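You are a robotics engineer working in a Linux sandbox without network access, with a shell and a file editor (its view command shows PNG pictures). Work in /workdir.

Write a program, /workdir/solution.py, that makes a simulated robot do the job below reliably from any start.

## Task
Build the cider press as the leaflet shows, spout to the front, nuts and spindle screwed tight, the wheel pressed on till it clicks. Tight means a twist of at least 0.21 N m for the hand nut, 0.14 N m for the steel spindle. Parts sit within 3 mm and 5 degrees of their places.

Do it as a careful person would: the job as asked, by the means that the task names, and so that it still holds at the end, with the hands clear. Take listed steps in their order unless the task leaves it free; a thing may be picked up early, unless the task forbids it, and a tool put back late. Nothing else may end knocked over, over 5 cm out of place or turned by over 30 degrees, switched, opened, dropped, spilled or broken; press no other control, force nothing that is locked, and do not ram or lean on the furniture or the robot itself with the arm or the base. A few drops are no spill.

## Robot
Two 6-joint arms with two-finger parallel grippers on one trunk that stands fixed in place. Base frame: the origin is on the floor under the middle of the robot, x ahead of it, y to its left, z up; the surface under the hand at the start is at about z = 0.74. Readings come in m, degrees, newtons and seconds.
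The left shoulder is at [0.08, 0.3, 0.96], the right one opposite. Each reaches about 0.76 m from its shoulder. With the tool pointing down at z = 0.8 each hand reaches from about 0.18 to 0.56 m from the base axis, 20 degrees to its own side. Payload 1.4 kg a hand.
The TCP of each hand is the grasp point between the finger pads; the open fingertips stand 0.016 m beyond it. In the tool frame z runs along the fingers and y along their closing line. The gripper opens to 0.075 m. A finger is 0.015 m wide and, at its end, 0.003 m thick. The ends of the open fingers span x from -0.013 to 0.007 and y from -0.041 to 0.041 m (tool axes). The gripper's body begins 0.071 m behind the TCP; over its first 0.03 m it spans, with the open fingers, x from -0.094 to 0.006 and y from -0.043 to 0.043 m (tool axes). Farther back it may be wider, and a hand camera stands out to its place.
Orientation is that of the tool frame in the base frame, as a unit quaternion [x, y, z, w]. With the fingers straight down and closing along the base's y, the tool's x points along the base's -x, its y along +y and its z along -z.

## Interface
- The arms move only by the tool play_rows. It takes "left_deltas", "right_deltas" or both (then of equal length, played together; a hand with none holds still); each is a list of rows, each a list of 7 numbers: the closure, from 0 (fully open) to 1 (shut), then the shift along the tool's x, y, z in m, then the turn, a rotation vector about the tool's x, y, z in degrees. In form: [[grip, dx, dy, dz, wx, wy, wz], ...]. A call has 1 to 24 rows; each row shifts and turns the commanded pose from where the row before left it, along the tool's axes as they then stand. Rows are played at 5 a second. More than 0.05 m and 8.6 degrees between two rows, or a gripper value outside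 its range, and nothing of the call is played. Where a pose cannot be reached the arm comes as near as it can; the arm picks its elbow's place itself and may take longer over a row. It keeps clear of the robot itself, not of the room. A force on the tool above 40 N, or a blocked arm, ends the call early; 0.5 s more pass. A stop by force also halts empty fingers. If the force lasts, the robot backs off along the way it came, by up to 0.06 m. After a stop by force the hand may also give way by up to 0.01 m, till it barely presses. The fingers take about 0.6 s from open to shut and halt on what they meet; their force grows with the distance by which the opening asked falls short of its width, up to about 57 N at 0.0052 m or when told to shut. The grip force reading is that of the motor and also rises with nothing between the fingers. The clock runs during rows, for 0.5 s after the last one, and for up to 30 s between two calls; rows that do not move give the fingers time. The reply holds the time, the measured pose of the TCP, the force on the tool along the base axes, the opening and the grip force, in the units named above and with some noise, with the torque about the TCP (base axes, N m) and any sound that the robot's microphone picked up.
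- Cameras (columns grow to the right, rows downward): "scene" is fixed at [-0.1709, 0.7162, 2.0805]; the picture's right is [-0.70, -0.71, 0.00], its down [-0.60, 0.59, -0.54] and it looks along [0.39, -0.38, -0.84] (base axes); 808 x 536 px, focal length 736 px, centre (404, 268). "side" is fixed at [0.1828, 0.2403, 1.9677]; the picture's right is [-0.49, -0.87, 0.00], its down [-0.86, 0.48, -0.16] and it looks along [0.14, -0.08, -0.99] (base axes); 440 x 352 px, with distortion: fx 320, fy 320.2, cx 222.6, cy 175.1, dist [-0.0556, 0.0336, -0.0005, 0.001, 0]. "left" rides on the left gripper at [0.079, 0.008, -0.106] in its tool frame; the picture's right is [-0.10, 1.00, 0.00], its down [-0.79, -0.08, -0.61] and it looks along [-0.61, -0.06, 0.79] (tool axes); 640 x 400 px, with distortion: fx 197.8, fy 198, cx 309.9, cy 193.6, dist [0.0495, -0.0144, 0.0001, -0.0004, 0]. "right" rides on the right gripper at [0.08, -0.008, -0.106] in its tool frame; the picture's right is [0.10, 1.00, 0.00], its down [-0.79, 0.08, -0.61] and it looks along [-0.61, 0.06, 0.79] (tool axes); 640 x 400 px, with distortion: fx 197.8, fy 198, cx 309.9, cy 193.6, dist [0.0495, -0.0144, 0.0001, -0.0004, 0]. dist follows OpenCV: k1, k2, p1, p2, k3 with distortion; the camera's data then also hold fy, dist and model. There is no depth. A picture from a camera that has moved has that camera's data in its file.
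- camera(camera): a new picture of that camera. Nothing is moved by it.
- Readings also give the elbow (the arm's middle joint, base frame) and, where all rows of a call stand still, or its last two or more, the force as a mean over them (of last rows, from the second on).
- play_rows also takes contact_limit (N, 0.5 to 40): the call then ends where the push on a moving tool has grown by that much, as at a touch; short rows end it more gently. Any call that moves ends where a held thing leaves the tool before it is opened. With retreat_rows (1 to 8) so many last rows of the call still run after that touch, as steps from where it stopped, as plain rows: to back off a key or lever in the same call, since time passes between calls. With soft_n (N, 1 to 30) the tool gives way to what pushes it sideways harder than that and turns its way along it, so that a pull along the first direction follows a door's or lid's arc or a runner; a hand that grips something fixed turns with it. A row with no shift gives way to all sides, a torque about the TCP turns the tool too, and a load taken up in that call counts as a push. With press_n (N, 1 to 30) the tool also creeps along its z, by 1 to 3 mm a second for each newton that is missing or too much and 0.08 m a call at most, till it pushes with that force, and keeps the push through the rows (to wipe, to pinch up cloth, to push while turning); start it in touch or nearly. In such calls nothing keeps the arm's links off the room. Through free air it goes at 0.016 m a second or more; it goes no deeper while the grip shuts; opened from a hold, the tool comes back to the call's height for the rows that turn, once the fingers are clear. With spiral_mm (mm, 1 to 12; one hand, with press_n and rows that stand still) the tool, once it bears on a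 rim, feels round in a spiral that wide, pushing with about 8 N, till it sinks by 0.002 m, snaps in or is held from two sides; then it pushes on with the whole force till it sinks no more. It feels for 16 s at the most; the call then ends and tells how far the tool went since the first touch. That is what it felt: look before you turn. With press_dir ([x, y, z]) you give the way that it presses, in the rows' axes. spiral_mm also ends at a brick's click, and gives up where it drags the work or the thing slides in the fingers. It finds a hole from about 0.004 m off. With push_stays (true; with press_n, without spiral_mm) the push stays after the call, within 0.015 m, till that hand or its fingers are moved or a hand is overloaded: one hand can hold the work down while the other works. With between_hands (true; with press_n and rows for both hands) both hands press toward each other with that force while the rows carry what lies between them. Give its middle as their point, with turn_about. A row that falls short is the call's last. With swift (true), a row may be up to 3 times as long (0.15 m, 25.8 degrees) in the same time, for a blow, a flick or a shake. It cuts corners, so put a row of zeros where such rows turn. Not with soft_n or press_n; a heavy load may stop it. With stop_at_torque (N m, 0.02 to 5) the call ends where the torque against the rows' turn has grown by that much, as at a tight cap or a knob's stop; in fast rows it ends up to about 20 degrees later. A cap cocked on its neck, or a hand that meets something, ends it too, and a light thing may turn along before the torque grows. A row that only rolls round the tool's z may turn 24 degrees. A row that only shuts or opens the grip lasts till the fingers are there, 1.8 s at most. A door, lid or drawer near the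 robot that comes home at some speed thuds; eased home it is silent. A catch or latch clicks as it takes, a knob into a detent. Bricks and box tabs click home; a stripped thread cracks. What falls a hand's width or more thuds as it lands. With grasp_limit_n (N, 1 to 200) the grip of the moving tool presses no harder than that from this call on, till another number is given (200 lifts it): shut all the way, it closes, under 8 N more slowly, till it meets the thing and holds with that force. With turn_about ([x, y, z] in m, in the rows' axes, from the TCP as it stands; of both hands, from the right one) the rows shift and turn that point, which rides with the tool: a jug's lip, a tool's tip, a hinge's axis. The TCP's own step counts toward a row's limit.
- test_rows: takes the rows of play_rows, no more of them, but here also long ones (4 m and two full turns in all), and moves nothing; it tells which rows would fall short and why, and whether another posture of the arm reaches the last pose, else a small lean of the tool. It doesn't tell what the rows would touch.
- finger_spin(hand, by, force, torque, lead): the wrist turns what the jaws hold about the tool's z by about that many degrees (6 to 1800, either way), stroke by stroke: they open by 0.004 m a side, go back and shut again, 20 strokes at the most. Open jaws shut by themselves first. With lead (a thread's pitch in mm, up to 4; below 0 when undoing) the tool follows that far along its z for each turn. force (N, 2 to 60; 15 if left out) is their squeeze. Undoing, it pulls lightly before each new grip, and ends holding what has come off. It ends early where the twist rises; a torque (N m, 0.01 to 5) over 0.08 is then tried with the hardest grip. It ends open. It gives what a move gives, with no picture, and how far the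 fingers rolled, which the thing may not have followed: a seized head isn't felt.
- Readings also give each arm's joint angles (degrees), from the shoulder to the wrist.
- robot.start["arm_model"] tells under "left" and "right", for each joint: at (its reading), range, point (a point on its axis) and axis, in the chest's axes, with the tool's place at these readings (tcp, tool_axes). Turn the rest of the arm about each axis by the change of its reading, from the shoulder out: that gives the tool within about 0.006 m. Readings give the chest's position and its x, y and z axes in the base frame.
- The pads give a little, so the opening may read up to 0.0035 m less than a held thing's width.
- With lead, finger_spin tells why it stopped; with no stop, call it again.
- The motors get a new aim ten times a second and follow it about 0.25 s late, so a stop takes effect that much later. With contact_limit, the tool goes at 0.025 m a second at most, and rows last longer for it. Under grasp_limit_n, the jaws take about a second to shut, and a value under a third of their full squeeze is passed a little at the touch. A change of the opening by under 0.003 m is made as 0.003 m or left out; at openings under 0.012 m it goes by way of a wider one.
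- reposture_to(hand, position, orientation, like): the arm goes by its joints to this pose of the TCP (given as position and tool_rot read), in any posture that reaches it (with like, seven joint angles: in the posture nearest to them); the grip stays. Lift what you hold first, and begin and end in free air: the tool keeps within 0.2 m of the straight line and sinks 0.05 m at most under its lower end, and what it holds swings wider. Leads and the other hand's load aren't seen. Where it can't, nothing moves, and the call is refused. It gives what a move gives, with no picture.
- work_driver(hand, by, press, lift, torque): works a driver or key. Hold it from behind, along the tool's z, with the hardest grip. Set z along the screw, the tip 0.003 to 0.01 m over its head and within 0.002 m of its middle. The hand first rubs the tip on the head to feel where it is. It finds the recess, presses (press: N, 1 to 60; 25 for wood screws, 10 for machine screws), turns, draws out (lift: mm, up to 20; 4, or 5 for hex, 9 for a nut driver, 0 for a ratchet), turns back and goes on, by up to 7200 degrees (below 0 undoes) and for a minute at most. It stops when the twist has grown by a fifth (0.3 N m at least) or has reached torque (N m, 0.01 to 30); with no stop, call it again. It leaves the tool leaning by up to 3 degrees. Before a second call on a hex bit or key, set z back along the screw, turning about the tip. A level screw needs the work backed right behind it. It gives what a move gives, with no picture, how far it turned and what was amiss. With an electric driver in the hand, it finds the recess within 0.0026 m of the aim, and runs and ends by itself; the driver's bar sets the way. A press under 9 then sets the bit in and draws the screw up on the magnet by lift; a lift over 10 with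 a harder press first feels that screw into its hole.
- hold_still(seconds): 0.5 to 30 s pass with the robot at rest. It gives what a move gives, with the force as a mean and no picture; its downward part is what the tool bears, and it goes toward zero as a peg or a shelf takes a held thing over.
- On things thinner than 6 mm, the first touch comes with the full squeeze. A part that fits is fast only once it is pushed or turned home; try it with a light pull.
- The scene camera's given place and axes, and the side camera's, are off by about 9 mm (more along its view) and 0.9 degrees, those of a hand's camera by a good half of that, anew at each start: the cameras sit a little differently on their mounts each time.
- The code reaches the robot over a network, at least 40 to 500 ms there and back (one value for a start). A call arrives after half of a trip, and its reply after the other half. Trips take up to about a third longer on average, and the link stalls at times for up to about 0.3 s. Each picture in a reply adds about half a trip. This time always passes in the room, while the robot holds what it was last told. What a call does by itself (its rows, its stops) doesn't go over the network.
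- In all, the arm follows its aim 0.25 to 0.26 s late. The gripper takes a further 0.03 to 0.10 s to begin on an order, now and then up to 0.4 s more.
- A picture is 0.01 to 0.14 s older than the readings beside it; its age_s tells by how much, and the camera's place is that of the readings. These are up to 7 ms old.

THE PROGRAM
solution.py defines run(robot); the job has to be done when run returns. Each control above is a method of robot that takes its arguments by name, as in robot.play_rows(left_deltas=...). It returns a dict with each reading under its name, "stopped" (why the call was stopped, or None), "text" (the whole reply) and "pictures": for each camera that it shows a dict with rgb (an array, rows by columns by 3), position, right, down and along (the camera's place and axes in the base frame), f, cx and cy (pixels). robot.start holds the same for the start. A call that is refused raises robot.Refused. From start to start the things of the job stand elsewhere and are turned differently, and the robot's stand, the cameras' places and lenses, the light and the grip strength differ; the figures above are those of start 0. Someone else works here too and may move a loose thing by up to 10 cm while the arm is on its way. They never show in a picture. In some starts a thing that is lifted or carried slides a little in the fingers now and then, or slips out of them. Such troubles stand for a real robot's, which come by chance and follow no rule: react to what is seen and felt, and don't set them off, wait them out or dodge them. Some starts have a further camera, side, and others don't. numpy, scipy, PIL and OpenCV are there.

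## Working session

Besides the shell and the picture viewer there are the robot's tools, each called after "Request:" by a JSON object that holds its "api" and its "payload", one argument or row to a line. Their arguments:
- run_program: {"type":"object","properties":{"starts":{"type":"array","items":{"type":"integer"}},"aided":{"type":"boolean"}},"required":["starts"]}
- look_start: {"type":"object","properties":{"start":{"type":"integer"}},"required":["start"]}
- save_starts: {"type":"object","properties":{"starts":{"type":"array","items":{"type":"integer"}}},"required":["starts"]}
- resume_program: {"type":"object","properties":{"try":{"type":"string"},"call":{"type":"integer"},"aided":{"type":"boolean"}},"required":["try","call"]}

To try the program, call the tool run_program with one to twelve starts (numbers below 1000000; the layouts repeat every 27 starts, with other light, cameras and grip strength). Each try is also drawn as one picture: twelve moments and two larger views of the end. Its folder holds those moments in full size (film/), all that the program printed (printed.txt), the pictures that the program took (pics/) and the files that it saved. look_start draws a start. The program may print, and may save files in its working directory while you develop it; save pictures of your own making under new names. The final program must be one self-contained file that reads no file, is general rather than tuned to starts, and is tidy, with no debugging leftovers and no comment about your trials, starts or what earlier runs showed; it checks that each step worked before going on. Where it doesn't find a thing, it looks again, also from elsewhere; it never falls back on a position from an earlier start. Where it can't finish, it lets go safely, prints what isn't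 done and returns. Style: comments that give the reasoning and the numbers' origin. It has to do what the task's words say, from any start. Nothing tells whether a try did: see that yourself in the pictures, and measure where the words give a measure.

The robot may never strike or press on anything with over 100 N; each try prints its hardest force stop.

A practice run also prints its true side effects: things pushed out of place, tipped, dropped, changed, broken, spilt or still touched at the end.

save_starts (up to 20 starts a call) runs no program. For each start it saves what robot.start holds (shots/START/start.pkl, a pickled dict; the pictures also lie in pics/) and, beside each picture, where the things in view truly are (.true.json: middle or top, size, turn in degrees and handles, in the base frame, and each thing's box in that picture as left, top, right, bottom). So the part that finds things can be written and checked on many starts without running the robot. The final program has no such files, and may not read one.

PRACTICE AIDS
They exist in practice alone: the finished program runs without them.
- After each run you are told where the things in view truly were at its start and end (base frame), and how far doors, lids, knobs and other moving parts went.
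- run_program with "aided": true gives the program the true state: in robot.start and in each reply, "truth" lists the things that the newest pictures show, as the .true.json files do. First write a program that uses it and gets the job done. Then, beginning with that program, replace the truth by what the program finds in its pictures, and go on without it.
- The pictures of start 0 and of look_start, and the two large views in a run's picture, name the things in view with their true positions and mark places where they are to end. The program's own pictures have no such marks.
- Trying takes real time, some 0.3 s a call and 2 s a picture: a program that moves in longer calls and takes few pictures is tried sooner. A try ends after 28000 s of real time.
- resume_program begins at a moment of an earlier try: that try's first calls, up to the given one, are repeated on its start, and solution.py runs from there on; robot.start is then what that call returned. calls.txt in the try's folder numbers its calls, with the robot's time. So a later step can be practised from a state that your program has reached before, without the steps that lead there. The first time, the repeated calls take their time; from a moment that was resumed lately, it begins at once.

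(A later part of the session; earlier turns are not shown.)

```bash
cd /workdir; cd runs; echo == 428; grep -n "While\|take\|direct\|by_\|-- fit" 058_start428/log.txt | tail -32 | cut -c1-150; echo == 435; sed -n '/-- fit 15/,$p' 058_start435/log.txt | grep -v "^  #" | head -50 | cut -c1-170; grep -n "^survey\|spindle 0" 058_start435/log.txt; echo == 447; sed -n '/-- fit 15/,$p' 058_start447/log.txt | head -14 | cut -c1-170; grep -n "^survey\|spindle 0\|find spindle" 058_start447/log.txt
```

```text
== 428
211:    direct stave 3.8 296  F [ 0.9 -0.3 -0.5] w74.9   
212:    take stave right grip 1 tilt 42 at [ 0.45 -0.28  0.8 ] None
247:-- fit 6 stave call 374 t 687.2
248:    direct stave 1.8 374  F [ 0.2 -0.1 -0.1] w74.9   
249:    take stave left grip 0 tilt 66 at [ 0.4  -0.27  0.8 ] None
280:-- fit 7 stave call 442 t 803.0
281:    direct stave 1.4 442  F [-0.1  0.3 -1.5] w24.1   
282:    take stave right grip 0 tilt 42 at [ 0.43 -0.39  0.8 ] None
305:-- fit 8 stave call 491 t 899.9
306:    direct stave 1.1 491  F [ 1.2 -0.4 -0.8] w74.9   
307:    take stave right grip 0 tilt 39 at [ 0.38 -0.38  0.8 ] None
327:While fitting the stave: the stave cannot be brought to its place as it is held.
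329:-- fit 8 stave call 550 t 1003.8
330:    direct stave inf 550  F [1.1 0.8 1.4] w74.9   
331:    by_hand inf 550  F [1.1 0.8 1.4] w74.9   
332:    by_stopover inf 550  F [1.1 0.8 1.4] w74.9   
333:While fitting the stave: there is no place to set the stave down.
335:-- fit 8 stave call 553 t 1009.0
336:    direct stave inf 553  F [0.8 0.8 1.1] w74.9   
337:    by_hand inf 553  F [0.8 0.8 1.1] w74.9   
338:    by_stopover inf 553  F [0.8 0.8 1.1] w74.9   
339:While fitting the stave: there is no place to set the stave down.
341:-- fit 8 stave call 556 t 1014.5
342:    direct stave inf 556  F [0.9 0.8 1.3] w74.9   
343:    by_hand inf 556  F [0.9 0.8 1.3] w74.9   
344:    by_stopover inf 556  F [0.9 0.8 1.3] w74.9   
345:While fitting the stave: there is no place to set the stave down.
347:-- fit 8 stave call 559 t 1019.8
348:    direct stave inf 559  F [0.8 0.6 1.1] w74.9   
349:    by_hand inf 559  F [0.8 0.6 1.1] w74.9   
350:    by_stopover inf 559  F [0.8 0.6 1.1] w74.9   
351:While fitting the stave: there is no place to set the stave down.
== 435
-- fit 15 spindle call 1227 t 2331.0
    direct spindle inf 1227  F [-1.6  0.3  0.4] w45.8   
    hook tilt 41 pull [-0.11 -0.01 -0.  ] 1227  F [-1.6  0.3  0.4] w45.8   
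    find spindle [0.72 0.27 0.76] tilt 98 False False 1258  F [-0.6 -0.6 -0.1] w75.0 m44/127  
    find spindle [0.71 0.36 0.75] tilt 86 False False 1268  F [-1.4 -0.1 -0.4] w75.0 m51/131  
    find spindle [0.71 0.32 0.75] tilt 97 False False 1285  F [-2.2 -0.5 -1. ] w75.0 m57/136  
    find spindle [0.71 0.35 0.75] tilt 84 False False 1289  F [ 2.9  1.4 -0.6] w75.0 m25/100  
    find spindle [ 0.41 -0.38  0.75] tilt 78 False False 1331  F [0.1 0.2 0.5] w75.0 m44/59  
    find spindle [ 0.4  -0.19  0.78] tilt 73 False False 1339  F [ 0.1  0.8 -1. ] w75.0 m17/98  
While fitting the spindle: the spindle was not found.
== snap t1339 call 1339 t 2566.3
-- fit 15 spindle call 1343 t 2573.7
    direct spindle 18.2 1343  F [-0.  -0.1  0. ] w75.0   
    by_stopover 5.7 1343  F [-0.  -0.1  0. ] w75.0   
    take spindle left grip 3 tilt 11 at [0.58 0.32 0.75] None
While fitting the spindle: the spindle is not where it was.
== snap t1349 call 1349 t 2593.7
    find spindle [0.47 0.22 0.75] tilt 74 False False 1372  F [ 1.2 -0.1 -1. ] w74.8 m45/99  
    find spindle [0.71 0.34 0.75] tilt 86 False True 1382  F [ 1.4  0.3 -0.7] w74.8 m62/107  
-- fit 15 spindle call 1382 t 2659.1
    direct spindle inf 1382  F [ 1.4  0.3 -0.7] w74.8   
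While fitting the spindle: the spindle is out of reach.
== snap t1382 call 1382 t 2659.1
-- fit 15 spindle call 1387 t 2672.2
    direct spindle inf 1387  F [ 0.6 -0.6 -0.5] w74.8   
While fitting the spindle: the spindle is out of reach.
== snap t1387 call 1387 t 2672.2
-- fit 15 spindle call 1392 t 2684.1
    direct spindle inf 1392  F [-0.8  0.2 -1. ] w74.8   
While fitting the spindle: the spindle is out of reach.
Traceback (most recent call last):
  File "/workdir/dev/full.py", line 38, in go_on
    try: b.build();print('BUILT')
         ~~~~~~~^^
  File "/workdir/dev/sol.py", line 2866, in build
    self.fit(seat := self.next_seat())
    ~~~~~~~~^^^^^^^^^^^^^^^^^^^^^^^^^^
  File "/workdir/dev/full.py", line 11, in fit
    _fit(b,seat)
    ~~~~^^^^^^^^
  File "/workdir/dev/sol.py", line 2809, in fit
    thing = self.fetch(begun[:1] or loose, seat)
  File "/workdir/dev/sol.py", line 2617, in fetch
    do()
    ~~^^
  File "/workdir/dev/sol.py", line 2524, in draw_near
    raise NoWay(f"the {thing.kind.name} is out of reach")
sol.NoWay: the spindle is out of reach
RESULT done 15 failures [(8, 'stave', 1), (15, 'spindle', 11)] time 3228 wait 2673 robot 2692 calls 1394
71:    spindle 0.59 71  F [-0.2  0.3  0.2] w75.0   
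92:survey base[489  59] rack[ 369 -224] beam[306  50] hoop[ 554 -169] ring[593 308] ram[ 567 -431] wheel[550 568] cup[ 358 -429] nut[331 231] nut[300 512] pan[381 379] spindle?[713 357]
== 447
-- fit 15 spindle call 1277 t 2830.4
    direct spindle inf 1277  F [ 0.6  0.8 -0.4] w45.8   
    hook tilt 40 pull [-0.11 -0.01 -0.  ] 1277  F [ 0.6  0.8 -0.4] w45.8   
  #1281 l cam 3.0mm 0.33° (0.1s) 
  #1287 l cam 2.2mm 0.27° (0.1s) spi0/126
  #1290 l cam 0.2mm 0.04° (0.1s) spi0/130
  #1294 l cam 0.5mm 0.12° (0.2s) bas96/107 spi0/111
  #1297 l cam 0.2mm 0.03° (0.2s) bas98/86 spi0/104
  #1300 l cam 0.7mm 0.10° (0.1s) 
  #1304 l cam 0.6mm 0.06° (0.1s) 
    find spindle [0.68 0.45 0.75] tilt 90 False True 1304  F [ 0.6  1.  -0.1] w74.9 m63/79  
    find spindle [0.49 0.21 0.75] tilt 70 False True 1304  F [ 0.6  1.  -0.1] w74.9 m63/79  
    direct spindle inf 1304  F [ 0.6  1.  -0.1] w74.9   
While fitting the spindle: the spindle is out of reach.
71:    spindle 0.66 71  F [0.2 0.3 0.6] w74.9   
92:survey base[492  54] rack[ 361 -274] beam[332  26] hoop[ 661 -190] ring[575 379] ram[ 601 -379] wheel[405 557] cup[ 360 -433] nut[333 209] nut[312 483] pan[384 375] spindle?[680 358]
704:    find spindle [0.68 0.45 0.75] tilt 90 False True 1304  F [ 0.6  1.  -0.1] w74.9 m63/79  
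705:    find spindle [0.49 0.21 0.75] tilt 70 False True 1304  F [ 0.6  1.  -0.1] w74.9 m63/79  
```

```bash
cd /workdir/runs; sed -n '/-- fit 12/,$p' 058_start434/log.txt | cut -c1-175 | head -120
```

```text
-- fit 12 beam call 1084 t 1985.0
    direct beam inf 1084  F [ 0.8 -0.6  0.9] w74.6   
    by_hand 8.1 1084  F [ 0.8 -0.6  0.9] w74.6   
    take beam left grip 0 tilt 6 at [0.41 0.08 0.75] None
  #1087 l cam 1.1mm 0.21° (0.2s) bas86/81 rin30/94
  #1089 l cam 0.4mm 0.15° (0.2s) bas85/83 rin22/88 pan32/167
  #1092 l cam 0.5mm 0.15° (0.2s) bas80/76 sta33/63
  #1095 l cam 2.0mm 0.34° (0.2s) bas87/83 bea*93/127 rin24/91
  #1099 l cam 1.3mm 0.39° (0.2s) bas97/91 bea*96/128 rin16/31
    take beam right grip 6 tilt 145 at [ 0.33 -0.01  0.98] None
  #1102 r cam 0.4mm 0.19° (0.1s) bas95/94 bea*94/175
  #1104 r cam 0.1mm 0.10° (0.2s) bas96/95 bea*90/123
  #1108 r cam 0.2mm 0.05° (0.2s) bas98/77 sta40/10 bea*87/77 rin35/14
  #1116 r cam 0.8mm 0.32° (0.2s) bas89/106 bea*90/52
!! call 1121 play_rows heard None stopped stopped in row 13 (right hand): the arm was blocked; the commanded pose is now the measured one
While fitting the beam: the right arm was stopped: stopped in row 13 (right hand): the arm was blocked; the commanded pose is now the measured one.
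== snap t1122 call 1122 t 2050.4
!! call 1126 play_rows heard None stopped stopped in row 10 (right hand): the arm was blocked; the commanded pose is now the measured one
While fitting the beam: the right arm was stopped: stopped in row 10 (right hand): the arm was blocked; the commanded pose is now the measured one.
== snap t1127 call 1127 t 2058.9
!! call 1131 play_rows heard None stopped stopped in row 10 (right hand): the arm was blocked; the commanded pose is now the measured one
While fitting the beam: the right arm was stopped: stopped in row 10 (right hand): the arm was blocked; the commanded pose is now the measured one.
== snap t1132 call 1132 t 2067.4
!! call 1136 play_rows heard None stopped stopped in row 10 (right hand): the arm was blocked; the commanded pose is now the measured one
While fitting the beam: the right arm was stopped: stopped in row 10 (right hand): the arm was blocked; the commanded pose is now the measured one.
== snap t1137 call 1137 t 2075.9
!! call 1141 play_rows heard None stopped stopped in row 10 (right hand): the arm was blocked; the commanded pose is now the measured one
While fitting the beam: the right arm was stopped: stopped in row 10 (right hand): the arm was blocked; the commanded pose is now the measured one.
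== snap t1142 call 1142 t 2084.4
!! call 1146 play_rows heard None stopped stopped in row 11 (right hand): the arm was blocked; the commanded pose is now the measured one
While fitting the beam: the right arm was stopped: stopped in row 11 (right hand): the arm was blocked; the commanded pose is now the measured one.
== snap t1147 call 1147 t 2093.2
-- fit 12 beam call 1151 t 2100.3
    direct beam 6.4 1151  F [-0.1 -0.1 -0.1] w45.9   
    take beam right grip 6 tilt 112 at [0.56 0.08 1.  ] None
!! call 1153 play_rows heard None stopped stopped in row 15 (right hand): the arm was blocked; the commanded pose is now the measured one
While fitting the beam: the right arm was stopped: stopped in row 15 (right hand): the arm was blocked; the commanded pose is now the measured one.
== snap t1154 call 1154 t 2107.0
!! call 1158 play_rows heard None stopped stopped in row 10 (right hand): the arm was blocked; the commanded pose is now the measured one
While fitting the beam: the right arm was stopped: stopped in row 10 (right hand): the arm was blocked; the commanded pose is now the measured one.
== snap t1159 call 1159 t 2115.5
!! call 1163 play_rows heard None stopped stopped in row 10 (right hand): the arm was blocked; the commanded pose is now the measured one
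While fitting the beam: the right arm was stopped: stopped in row 10 (right hand): the arm was blocked; the commanded pose is now the measured one.
== snap t1164 call 1164 t 2123.9
!! call 1168 play_rows heard None stopped stopped in row 10 (right hand): the arm was blocked; the commanded pose is now the measured one
While fitting the beam: the right arm was stopped: stopped in row 10 (right hand): the arm was blocked; the commanded pose is now the measured one.
== snap t1169 call 1169 t 2132.4
!! call 1173 play_rows heard None stopped stopped in row 10 (right hand): the arm was blocked; the commanded pose is now the measured one
While fitting the beam: the right arm was stopped: stopped in row 10 (right hand): the arm was blocked; the commanded pose is now the measured one.
Traceback (most recent call last):
  File "/workdir/dev/full.py", line 38, in go_on
    try: b.build();print('BUILT')
         ~~~~~~~^^
  File "/workdir/dev/sol.py", line 2864, in build
    self.recover()
    ~~~~~~~~~~~~^^
  File "/workdir/dev/full.py", line 16, in recover
    snap(b,'t%04d'%b.arms[0].robot.n);_recover(b)
                                      ~~~~~~~~^^^
  File "/workdir/dev/sol.py", line 2847, in recover
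    self.get_clear(arm)
    ~~~~~~~~~~~~~~^^^^^
  File "/workdir/dev/sol.py", line 1848, in get_clear
    arm.follow(arm.line(arm.tool(joints[room.argmax()])), 0.2, free=False)
    ~~~~~~~~~~^^^^^^^^^^^^^^^^^^^^^^^^^^^^^^^^^^^^^^^^^^^^^^^^^^^^^^^^^^^^
  File "/workdir/dev/devrun.py", line 119, in follow
    try: return _follow(self,stops,*a,**k)
                ~~~~~~~^^^^^^^^^^^^^^^^^^^
  File "/workdir/dev/sol.py", line 1003, in follow
    self.play([*commands[call], self.rest(path[call[-1]], press)])
    ~~~~~~~~~^^^^^^^^^^^^^^^^^^^^^^^^^^^^^^^^^^^^^^^^^^^^^^^^^^^^^
  File "/workdir/dev/sol.py", line 938, in play
    raise Trouble(f"the {self.hand} arm was stopped: {reply['stopped']}")
sol.Trouble: the right arm was stopped: stopped in row 10 (right hand): the arm was blocked; the commanded pose is now the measured one
== snap t1174 call 1174 t 2140.9
!! call 1178 play_rows heard None stopped stopped in row 11 (right hand): the arm was blocked; the commanded pose is now the measured one
== snap t1179 call 1179 t 2149.9
!! call 1183 play_rows heard None stopped stopped in row 10 (right hand): the arm was blocked; the commanded pose is now the measured one
RESULT done 12 failures [(9, 'stave', 5), (11, 'ram', 2), (12, 'beam', 11)] time 2920 wait 2443 robot 2158 calls 1184
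```

```bash
cd /workdir/dev; wc -l src/*.py; cat src/80_survey.py
```

```text
     7 src/00_head.py
   263 src/10_geometry.py
   114 src/20_robot.py
   123 src/30_parts.py
   274 src/40_vision.py
   282 src/50_arm.py
   286 src/60_world.py
   219 src/65_search.py
   124 src/70_routes.py
    72 src/75_holds.py
   240 src/80_survey.py
   346 src/85_handling.py
   258 src/87_fetching.py
    79 src/88_screwing.py
   196 src/90_building.py
  2883 total
# --------------------------------------------------------------------------------------
# Getting about, and getting to know the table.
# --------------------------------------------------------------------------------------

# High up and out to its own side, an arm is in nobody's way or view.
PARKED = {hand: np.array([52 * side, -8, 85, 55, 0, 0]) for hand, side in SIDE.items()}


def missing(thing):
    thing.lost = True
    return Trouble(f"the {thing.kind.name} is not where it was")


class Bench:
    def __init__(self, robot):
        self.arms = [Arm(robot, hand) for hand in SIDE]
        self.world = World(self.arms)
        self.rng = np.random.default_rng(0)
        # A fit to a picture that breaks down in its numbers (a ValueError) is a mishap like any other.
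        self.mishaps = (Trouble, robot.Refused, ValueError)
        # All that is taken for granted of the base: it stands somewhere within reach, about square to the robot.
        self.base = self.world.add(BASE, shift(0.57, 0.05, TABLE_Z), (0.08, 0.14, 0.0001, 0.01, 0.01, 8))

    def look(self, arm):
        return self.world.look(arm)

    def obstacles(self, arm, without=()):
        return self.world.scene([arm.held, *without]) + self.world.other(arm).outline()

    def can_go(self, arm, joints, opening=None):
        """Go to a posture by a free way if there is one.  The wrist trails by up to 0.02 m at full pace."""
        arm.pin()
        opening = arm.opening if opening is None else opening
        width = max(opening, arm.width) if arm.held is None else arm.width
        for spare, pace in ((0.03, 1.0), (0.015, 0.6), (0.008, 0.45), (0.004, 0.3)):
            stops = route(arm, joints, self.obstacles(arm), width, spare, self.rng)
            if stops is not None:
                arm.follow(stops, pace if arm.held is None else min(pace, 0.7), opening=opening)
                return True
        return False

    def go(self, arm, joints, opening=None):
        if not self.can_go(arm, joints, opening):
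            raise Trouble(f"no free way was found for the {arm.hand} arm")

    def is_parked(self, arm):
        return travel(arm.joints, PARKED[arm.hand]) < 0.5

    def park(self, arm):
        if not self.is_parked(arm):
            self.go(arm, PARKED[arm.hand])

    def view(self, arm, target, distance, unlike=(), across=None):
        """A picture of a place, or None if this arm cannot see it."""
        for farther in (1, 1.2, 1.45):
            joints = viewpoint(arm, np.asarray(target), distance * farther, self.obstacles(arm), self.rng, unlike, across)
            if joints is not None and self.can_go(arm, joints, WIDEST if arm.held is None else None):
                return Shot(arm, self.world.other(arm))
        return None

    def get_clear(self, arm):
        """After a mishap: open an empty hand and draw it back, then go straight up till there is room."""
        arm.halt()
        tool = arm.tool()
        if arm.held is None and arm.opening == 0:
            arm.set_fingers(arm.width + 0.012)
        if arm.held is None and np.isfinite(strain(arm.joints_to(tool @ shift(z=-STANDOFF)))):
            arm.follow(arm.line(tool := tool @ shift(z=-STANDOFF)), 0.3)
        heights = np.arange(0.03, 0.14, 0.01)
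        joints = arm.joints_to(moved(tool, heights[:, None] * UP))
        room = clearance(arm, joints, arm.width, self.obstacles(arm), 0.01, arm.cargo())
        room = np.where(np.isfinite(strain(joints)), np.minimum(room, 1), -np.inf)
        if np.isfinite(room.max()):
            arm.follow(arm.line(arm.tool(joints[room.argmax()])), 0.2, free=False)

    def views_of(self, target, distance, seen):
        """Pictures of a place from ever new sides, by the nearer arm if it can.  `seen` gathers them."""
        for arm in sorted(self.arms, key=lambda arm: size(target - shoulder(arm.hand)[:3, 3]) + (arm.held is not None)):
            for _ in range(3):
                if size(target - shoulder(arm.hand)[:3, 3]) > 0.85 + distance / 2:
                    break
                self.park(self.world.other(arm))
                shot = self.view(arm, target, distance, [shot.joints for shot in seen if shot.arm is arm])
                if shot is None:
                    break
                self.world.absorb(shot)
                seen.append(shot)
                yield shot

    def confirm(self, thing, seen):
        """Whether close pictures show a thing where it is thought to be: one of them plainly, or two fairly."""
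        margin = -0.1
        for _ in itertools.islice(self.views_of(thing.middle(), 0.18 + 0.6 * thing.kind.shape.radius, seen), 3):
            margin += min(thing.points / 30, 1) * (thing.match - thing.least - 0.15)
            if not -0.3 < margin < 0.05:
                break
        return margin >= 0.05 and (thing.kind is not PAN or self.find_spout(thing, seen))

    def find_spout(self, pan, seen):
        """Whether pictures show the pan's spout plainly.  The bowl alone looks alike in eight turns."""
        turns, allowed = turn_z(np.arange(0, 360, 5)), np.diag(np.array([0.0007, 0.0007, 0.0005, 0.2, 0.2, 2]) ** 2)
        borne, points = np.zeros((2, len(turns)))
        shots = [shot for shot in seen if size(shot.picture.pose[:3, 3] - pan.middle()) < 0.45]
        for _ in range(8):
            for shot in shots:
                others = [(BOWL.shape, pan.pose)] + self.world.scene([pan]) + shot.aim()
                for k, pose in enumerate(pan.pose @ turns):
                    match = Match(shot.picture, [(SPOUT.shape, pose)] + others, 0, allowed, self.rng)
                    borne[k], points[k] = borne[k] + match.share * match.points, points[k] + match.points
            # The spout has about 0.7 of its outline borne out, a bare stretch of the wall 0.4 at the most.
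            shares = borne / (points + 20)
            if shares.max() > 0.55:
                if 1 < shares.argmax() < len(turns) - 1:
                    self.world.put(pan, pan.pose @ turns[shares.argmax()], SEEN_FROM_AFAR)
                return True
            # A stretch that no picture has shown yet is as good a guess as a fair match.
            guess = turns[((borne + 10) / (points + 20)).argmax()]
            shots = list(itertools.islice(self.views_of(apply(pan.pose @ guess, SPOUT.shape.middle), 0.25, seen), 1))
        return False

    def guesses(self, thing, kind, chart, known, middle):
        """Pose and spread of the two best guesses at where a thing lies.  `kind` includes what it carries."""
        found = [(share, pose, spread_of(pose)) for share, pose in chart.likely(kind, kind.rests, known, self.rng)[:2]]
        # From above some things look alike either way up, and one that has not fallen hardly lies another way.
        for fall in kind.falls:
            share, pose = chart.likely(kind, [fall], known, self.rng)[0]
            found.append((share - (0.02 if thing.fallen else 0.15), pose, spread_of(pose)))
        # A pose that is free in all ways fits more easily by chance.  Steel has no colour to be sought by.
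        if max(guess[0] for guess in found) < 0.8 and kind.grips and kind.shape.stuff[0] != STEEL:
            share, pose = chart.heaped(kind, known, middle, self.rng)
            found.append(((share - 0.1) * (share > 0.7), pose, ASKEW))
        return [guess for share, *guess in sorted(found, key=lambda guess: -guess[0])[:2] if share > thing.least]

    def find(self, thing):
        """Look for a thing: where it was, then round that place, then all over the table."""
        if thing.carrier() is not thing:
            self.find(thing.carrier())
        kind, before, on, last, shots = thing.kind, thing.pose, thing.on, thing.middle(), []
        group = [thing, *self.world.riders(thing)]
        if kind is RACK and len(group) > 1:
            kind = rack_with([scaled(inverse(before) @ each.pose, 1 / MM) for each in group[1:]], 1)
        self.world.loosen(thing, NUDGED)
        found = not thing.fallen and self.confirm(thing, shots)
        for middle, half in ((last, (0.14, 0.14)), (last, (0.2, 0.2)), self.whole_table()):
            if found:
                break
            self.world.put(thing, before, ASKEW, on=on)
            if middle is last:
                list(itertools.islice(self.views_of(last * [1, 1, 0] + TABLE_Z * UP, 0.2 + half[0], shots), 2))
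            else:
                shots += [shot for arm in self.arms for shot in self.look_over(arm)]
            if not shots:
                continue
            known = self.world.scene(group)
            for pose, spread in self.guesses(thing, kind, Chart(shots, known, middle, half), known, middle):
                if not found:
                    self.world.put(thing, pose, spread)
                    found = self.confirm(thing, shots)
                    thing.seated &= not found
                self.report("find %s %s tilt %.0f %s %s" % (kind.name, apply(pose, kind.shape.middle).round(3), lean_of(pose), spread is ASKEW, found), thing, None, self.arms[0])
        for each in group:
            each.misses = 0
        if not found:
            self.world.put(thing, before, ASKEW, on=on)
            thing.lost |= thing.seated
            raise Trouble(f"the {kind.name} was not found")
        thing.lost = thing.fallen = False

    def calibrate(self, arm):
        """Learn an arm's errors from the fixed base, seen in postures as unlike as can be."""
        # The base is still bare, so a picture counts only if it shows nearly all the edges that it should.
        shots, good, usual, self.base.least = [], 0, self.base.least, 0.72
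        for _ in range(14):
            target = self.base.pose[:3, 3] + self.rng.normal(0, 0.03 if good else 0.06, 3) * [1, 1, 0]
            shot = self.view(arm, target, 0.43 if good < 2 else 0.38, [shot.joints for shot in shots])
            if shot is not None:
                shots.append(shot)
                if good >= 3 or self.world.steer(shot, self.base):
                    self.world.absorb(shot)
                    good += self.base.confirmed()
            if good == 5:
                self.base.least = usual
                return shots
        raise Trouble(f"the {arm.hand} camera did not find the base")

    def whole_table(self):
        """Middle and half sizes of the stretch of table round the base that an arm could reach."""
        return self.base.pose[:3, 3] - (0.03, 0, 0), (0.26, 0.64)

    def look_over(self, arm):
        """Pictures of the arm's own half of the table, each so far ahead of the base and to the side of it."""
        shots = []
        self.park(self.world.other(arm))
        for ahead, aside in ((-0.17, 0.05), (-0.13, 0.27), (0.1, 0.25), (0.05, 0.47), (-0.13, 0.47)):
            shot = self.view(arm, self.base.pose[:3, 3] + [ahead, aside * SIDE[arm.hand], 0], 0.37)
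            if shot is not None:
                self.world.absorb(shot)
                shots.append(shot)
        return shots

    def add(self, kind, pose):
        if kind is FULL_RACK:
            rack = self.world.add(RACK, pose, SEEN_FROM_AFAR)
            for slot in RACK_SLOTS:
                self.world.add(STAVE, pose @ scaled(slot, MM), SEATED, on=rack)
        else:
            self.world.add(kind, pose, spread_of(pose))

    def table_outline(self):
        """What is surely table: all that lies between the things.  The spindle may have rolled over the edge."""
        corners = [apply(thing.pose, thing.kind.shape.corners) for thing in self.world.things if thing.kind is not SPINDLE]
        return ConvexHull(np.vstack(corners)[:, :2]).equations

    def survey(self):
        shots = []
        for arm in self.arms:
            # Back and up is free: the arm came from there, and the rods stand farther out.
            arm.pin(moved(arm.read, (-0.04, 0, 0.11)))
        for arm in self.arms:
            self.park(self.world.other(arm))
            shots += self.calibrate(arm) + self.look_over(arm)
        self.world.anchor(self.base)
        # Steel is grey like the table and known only by edges, so it is sought when the rest can be left out.
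        for kinds in ((FULL_RACK, BEAM, HOOP, RING, RAM, WHEEL, CUP, NUT, NUT), (PAN,), (SPINDLE,)):
            chart = Chart(shots, self.world.scene(), *self.whole_table())
            for kind in kinds:
                share, pose = chart.likely(kind, kind.rests, self.world.scene(), self.rng)[0]
                self.add(kind, pose)
                # True finds have shares of about 0.7 to 0.95, false ones up to 0.6.
                self.world.things[-1].lost = share < 0.7 and kind not in (FULL_RACK, CUP)
                self.report("%s %.2f" % (kind.name, share), None, None, self.arms[0])
            for shot in shots:
                self.world.absorb(shot)
        for thing in self.world.things:
            thing.misses = 0
        for arm in self.arms:
            arm.floor = TABLE_Z
        self.table = self.table_outline()
        pan, = self.world.all_of(PAN)
        pan.lost = pan.lost or not self.find_spout(pan, shots)
```

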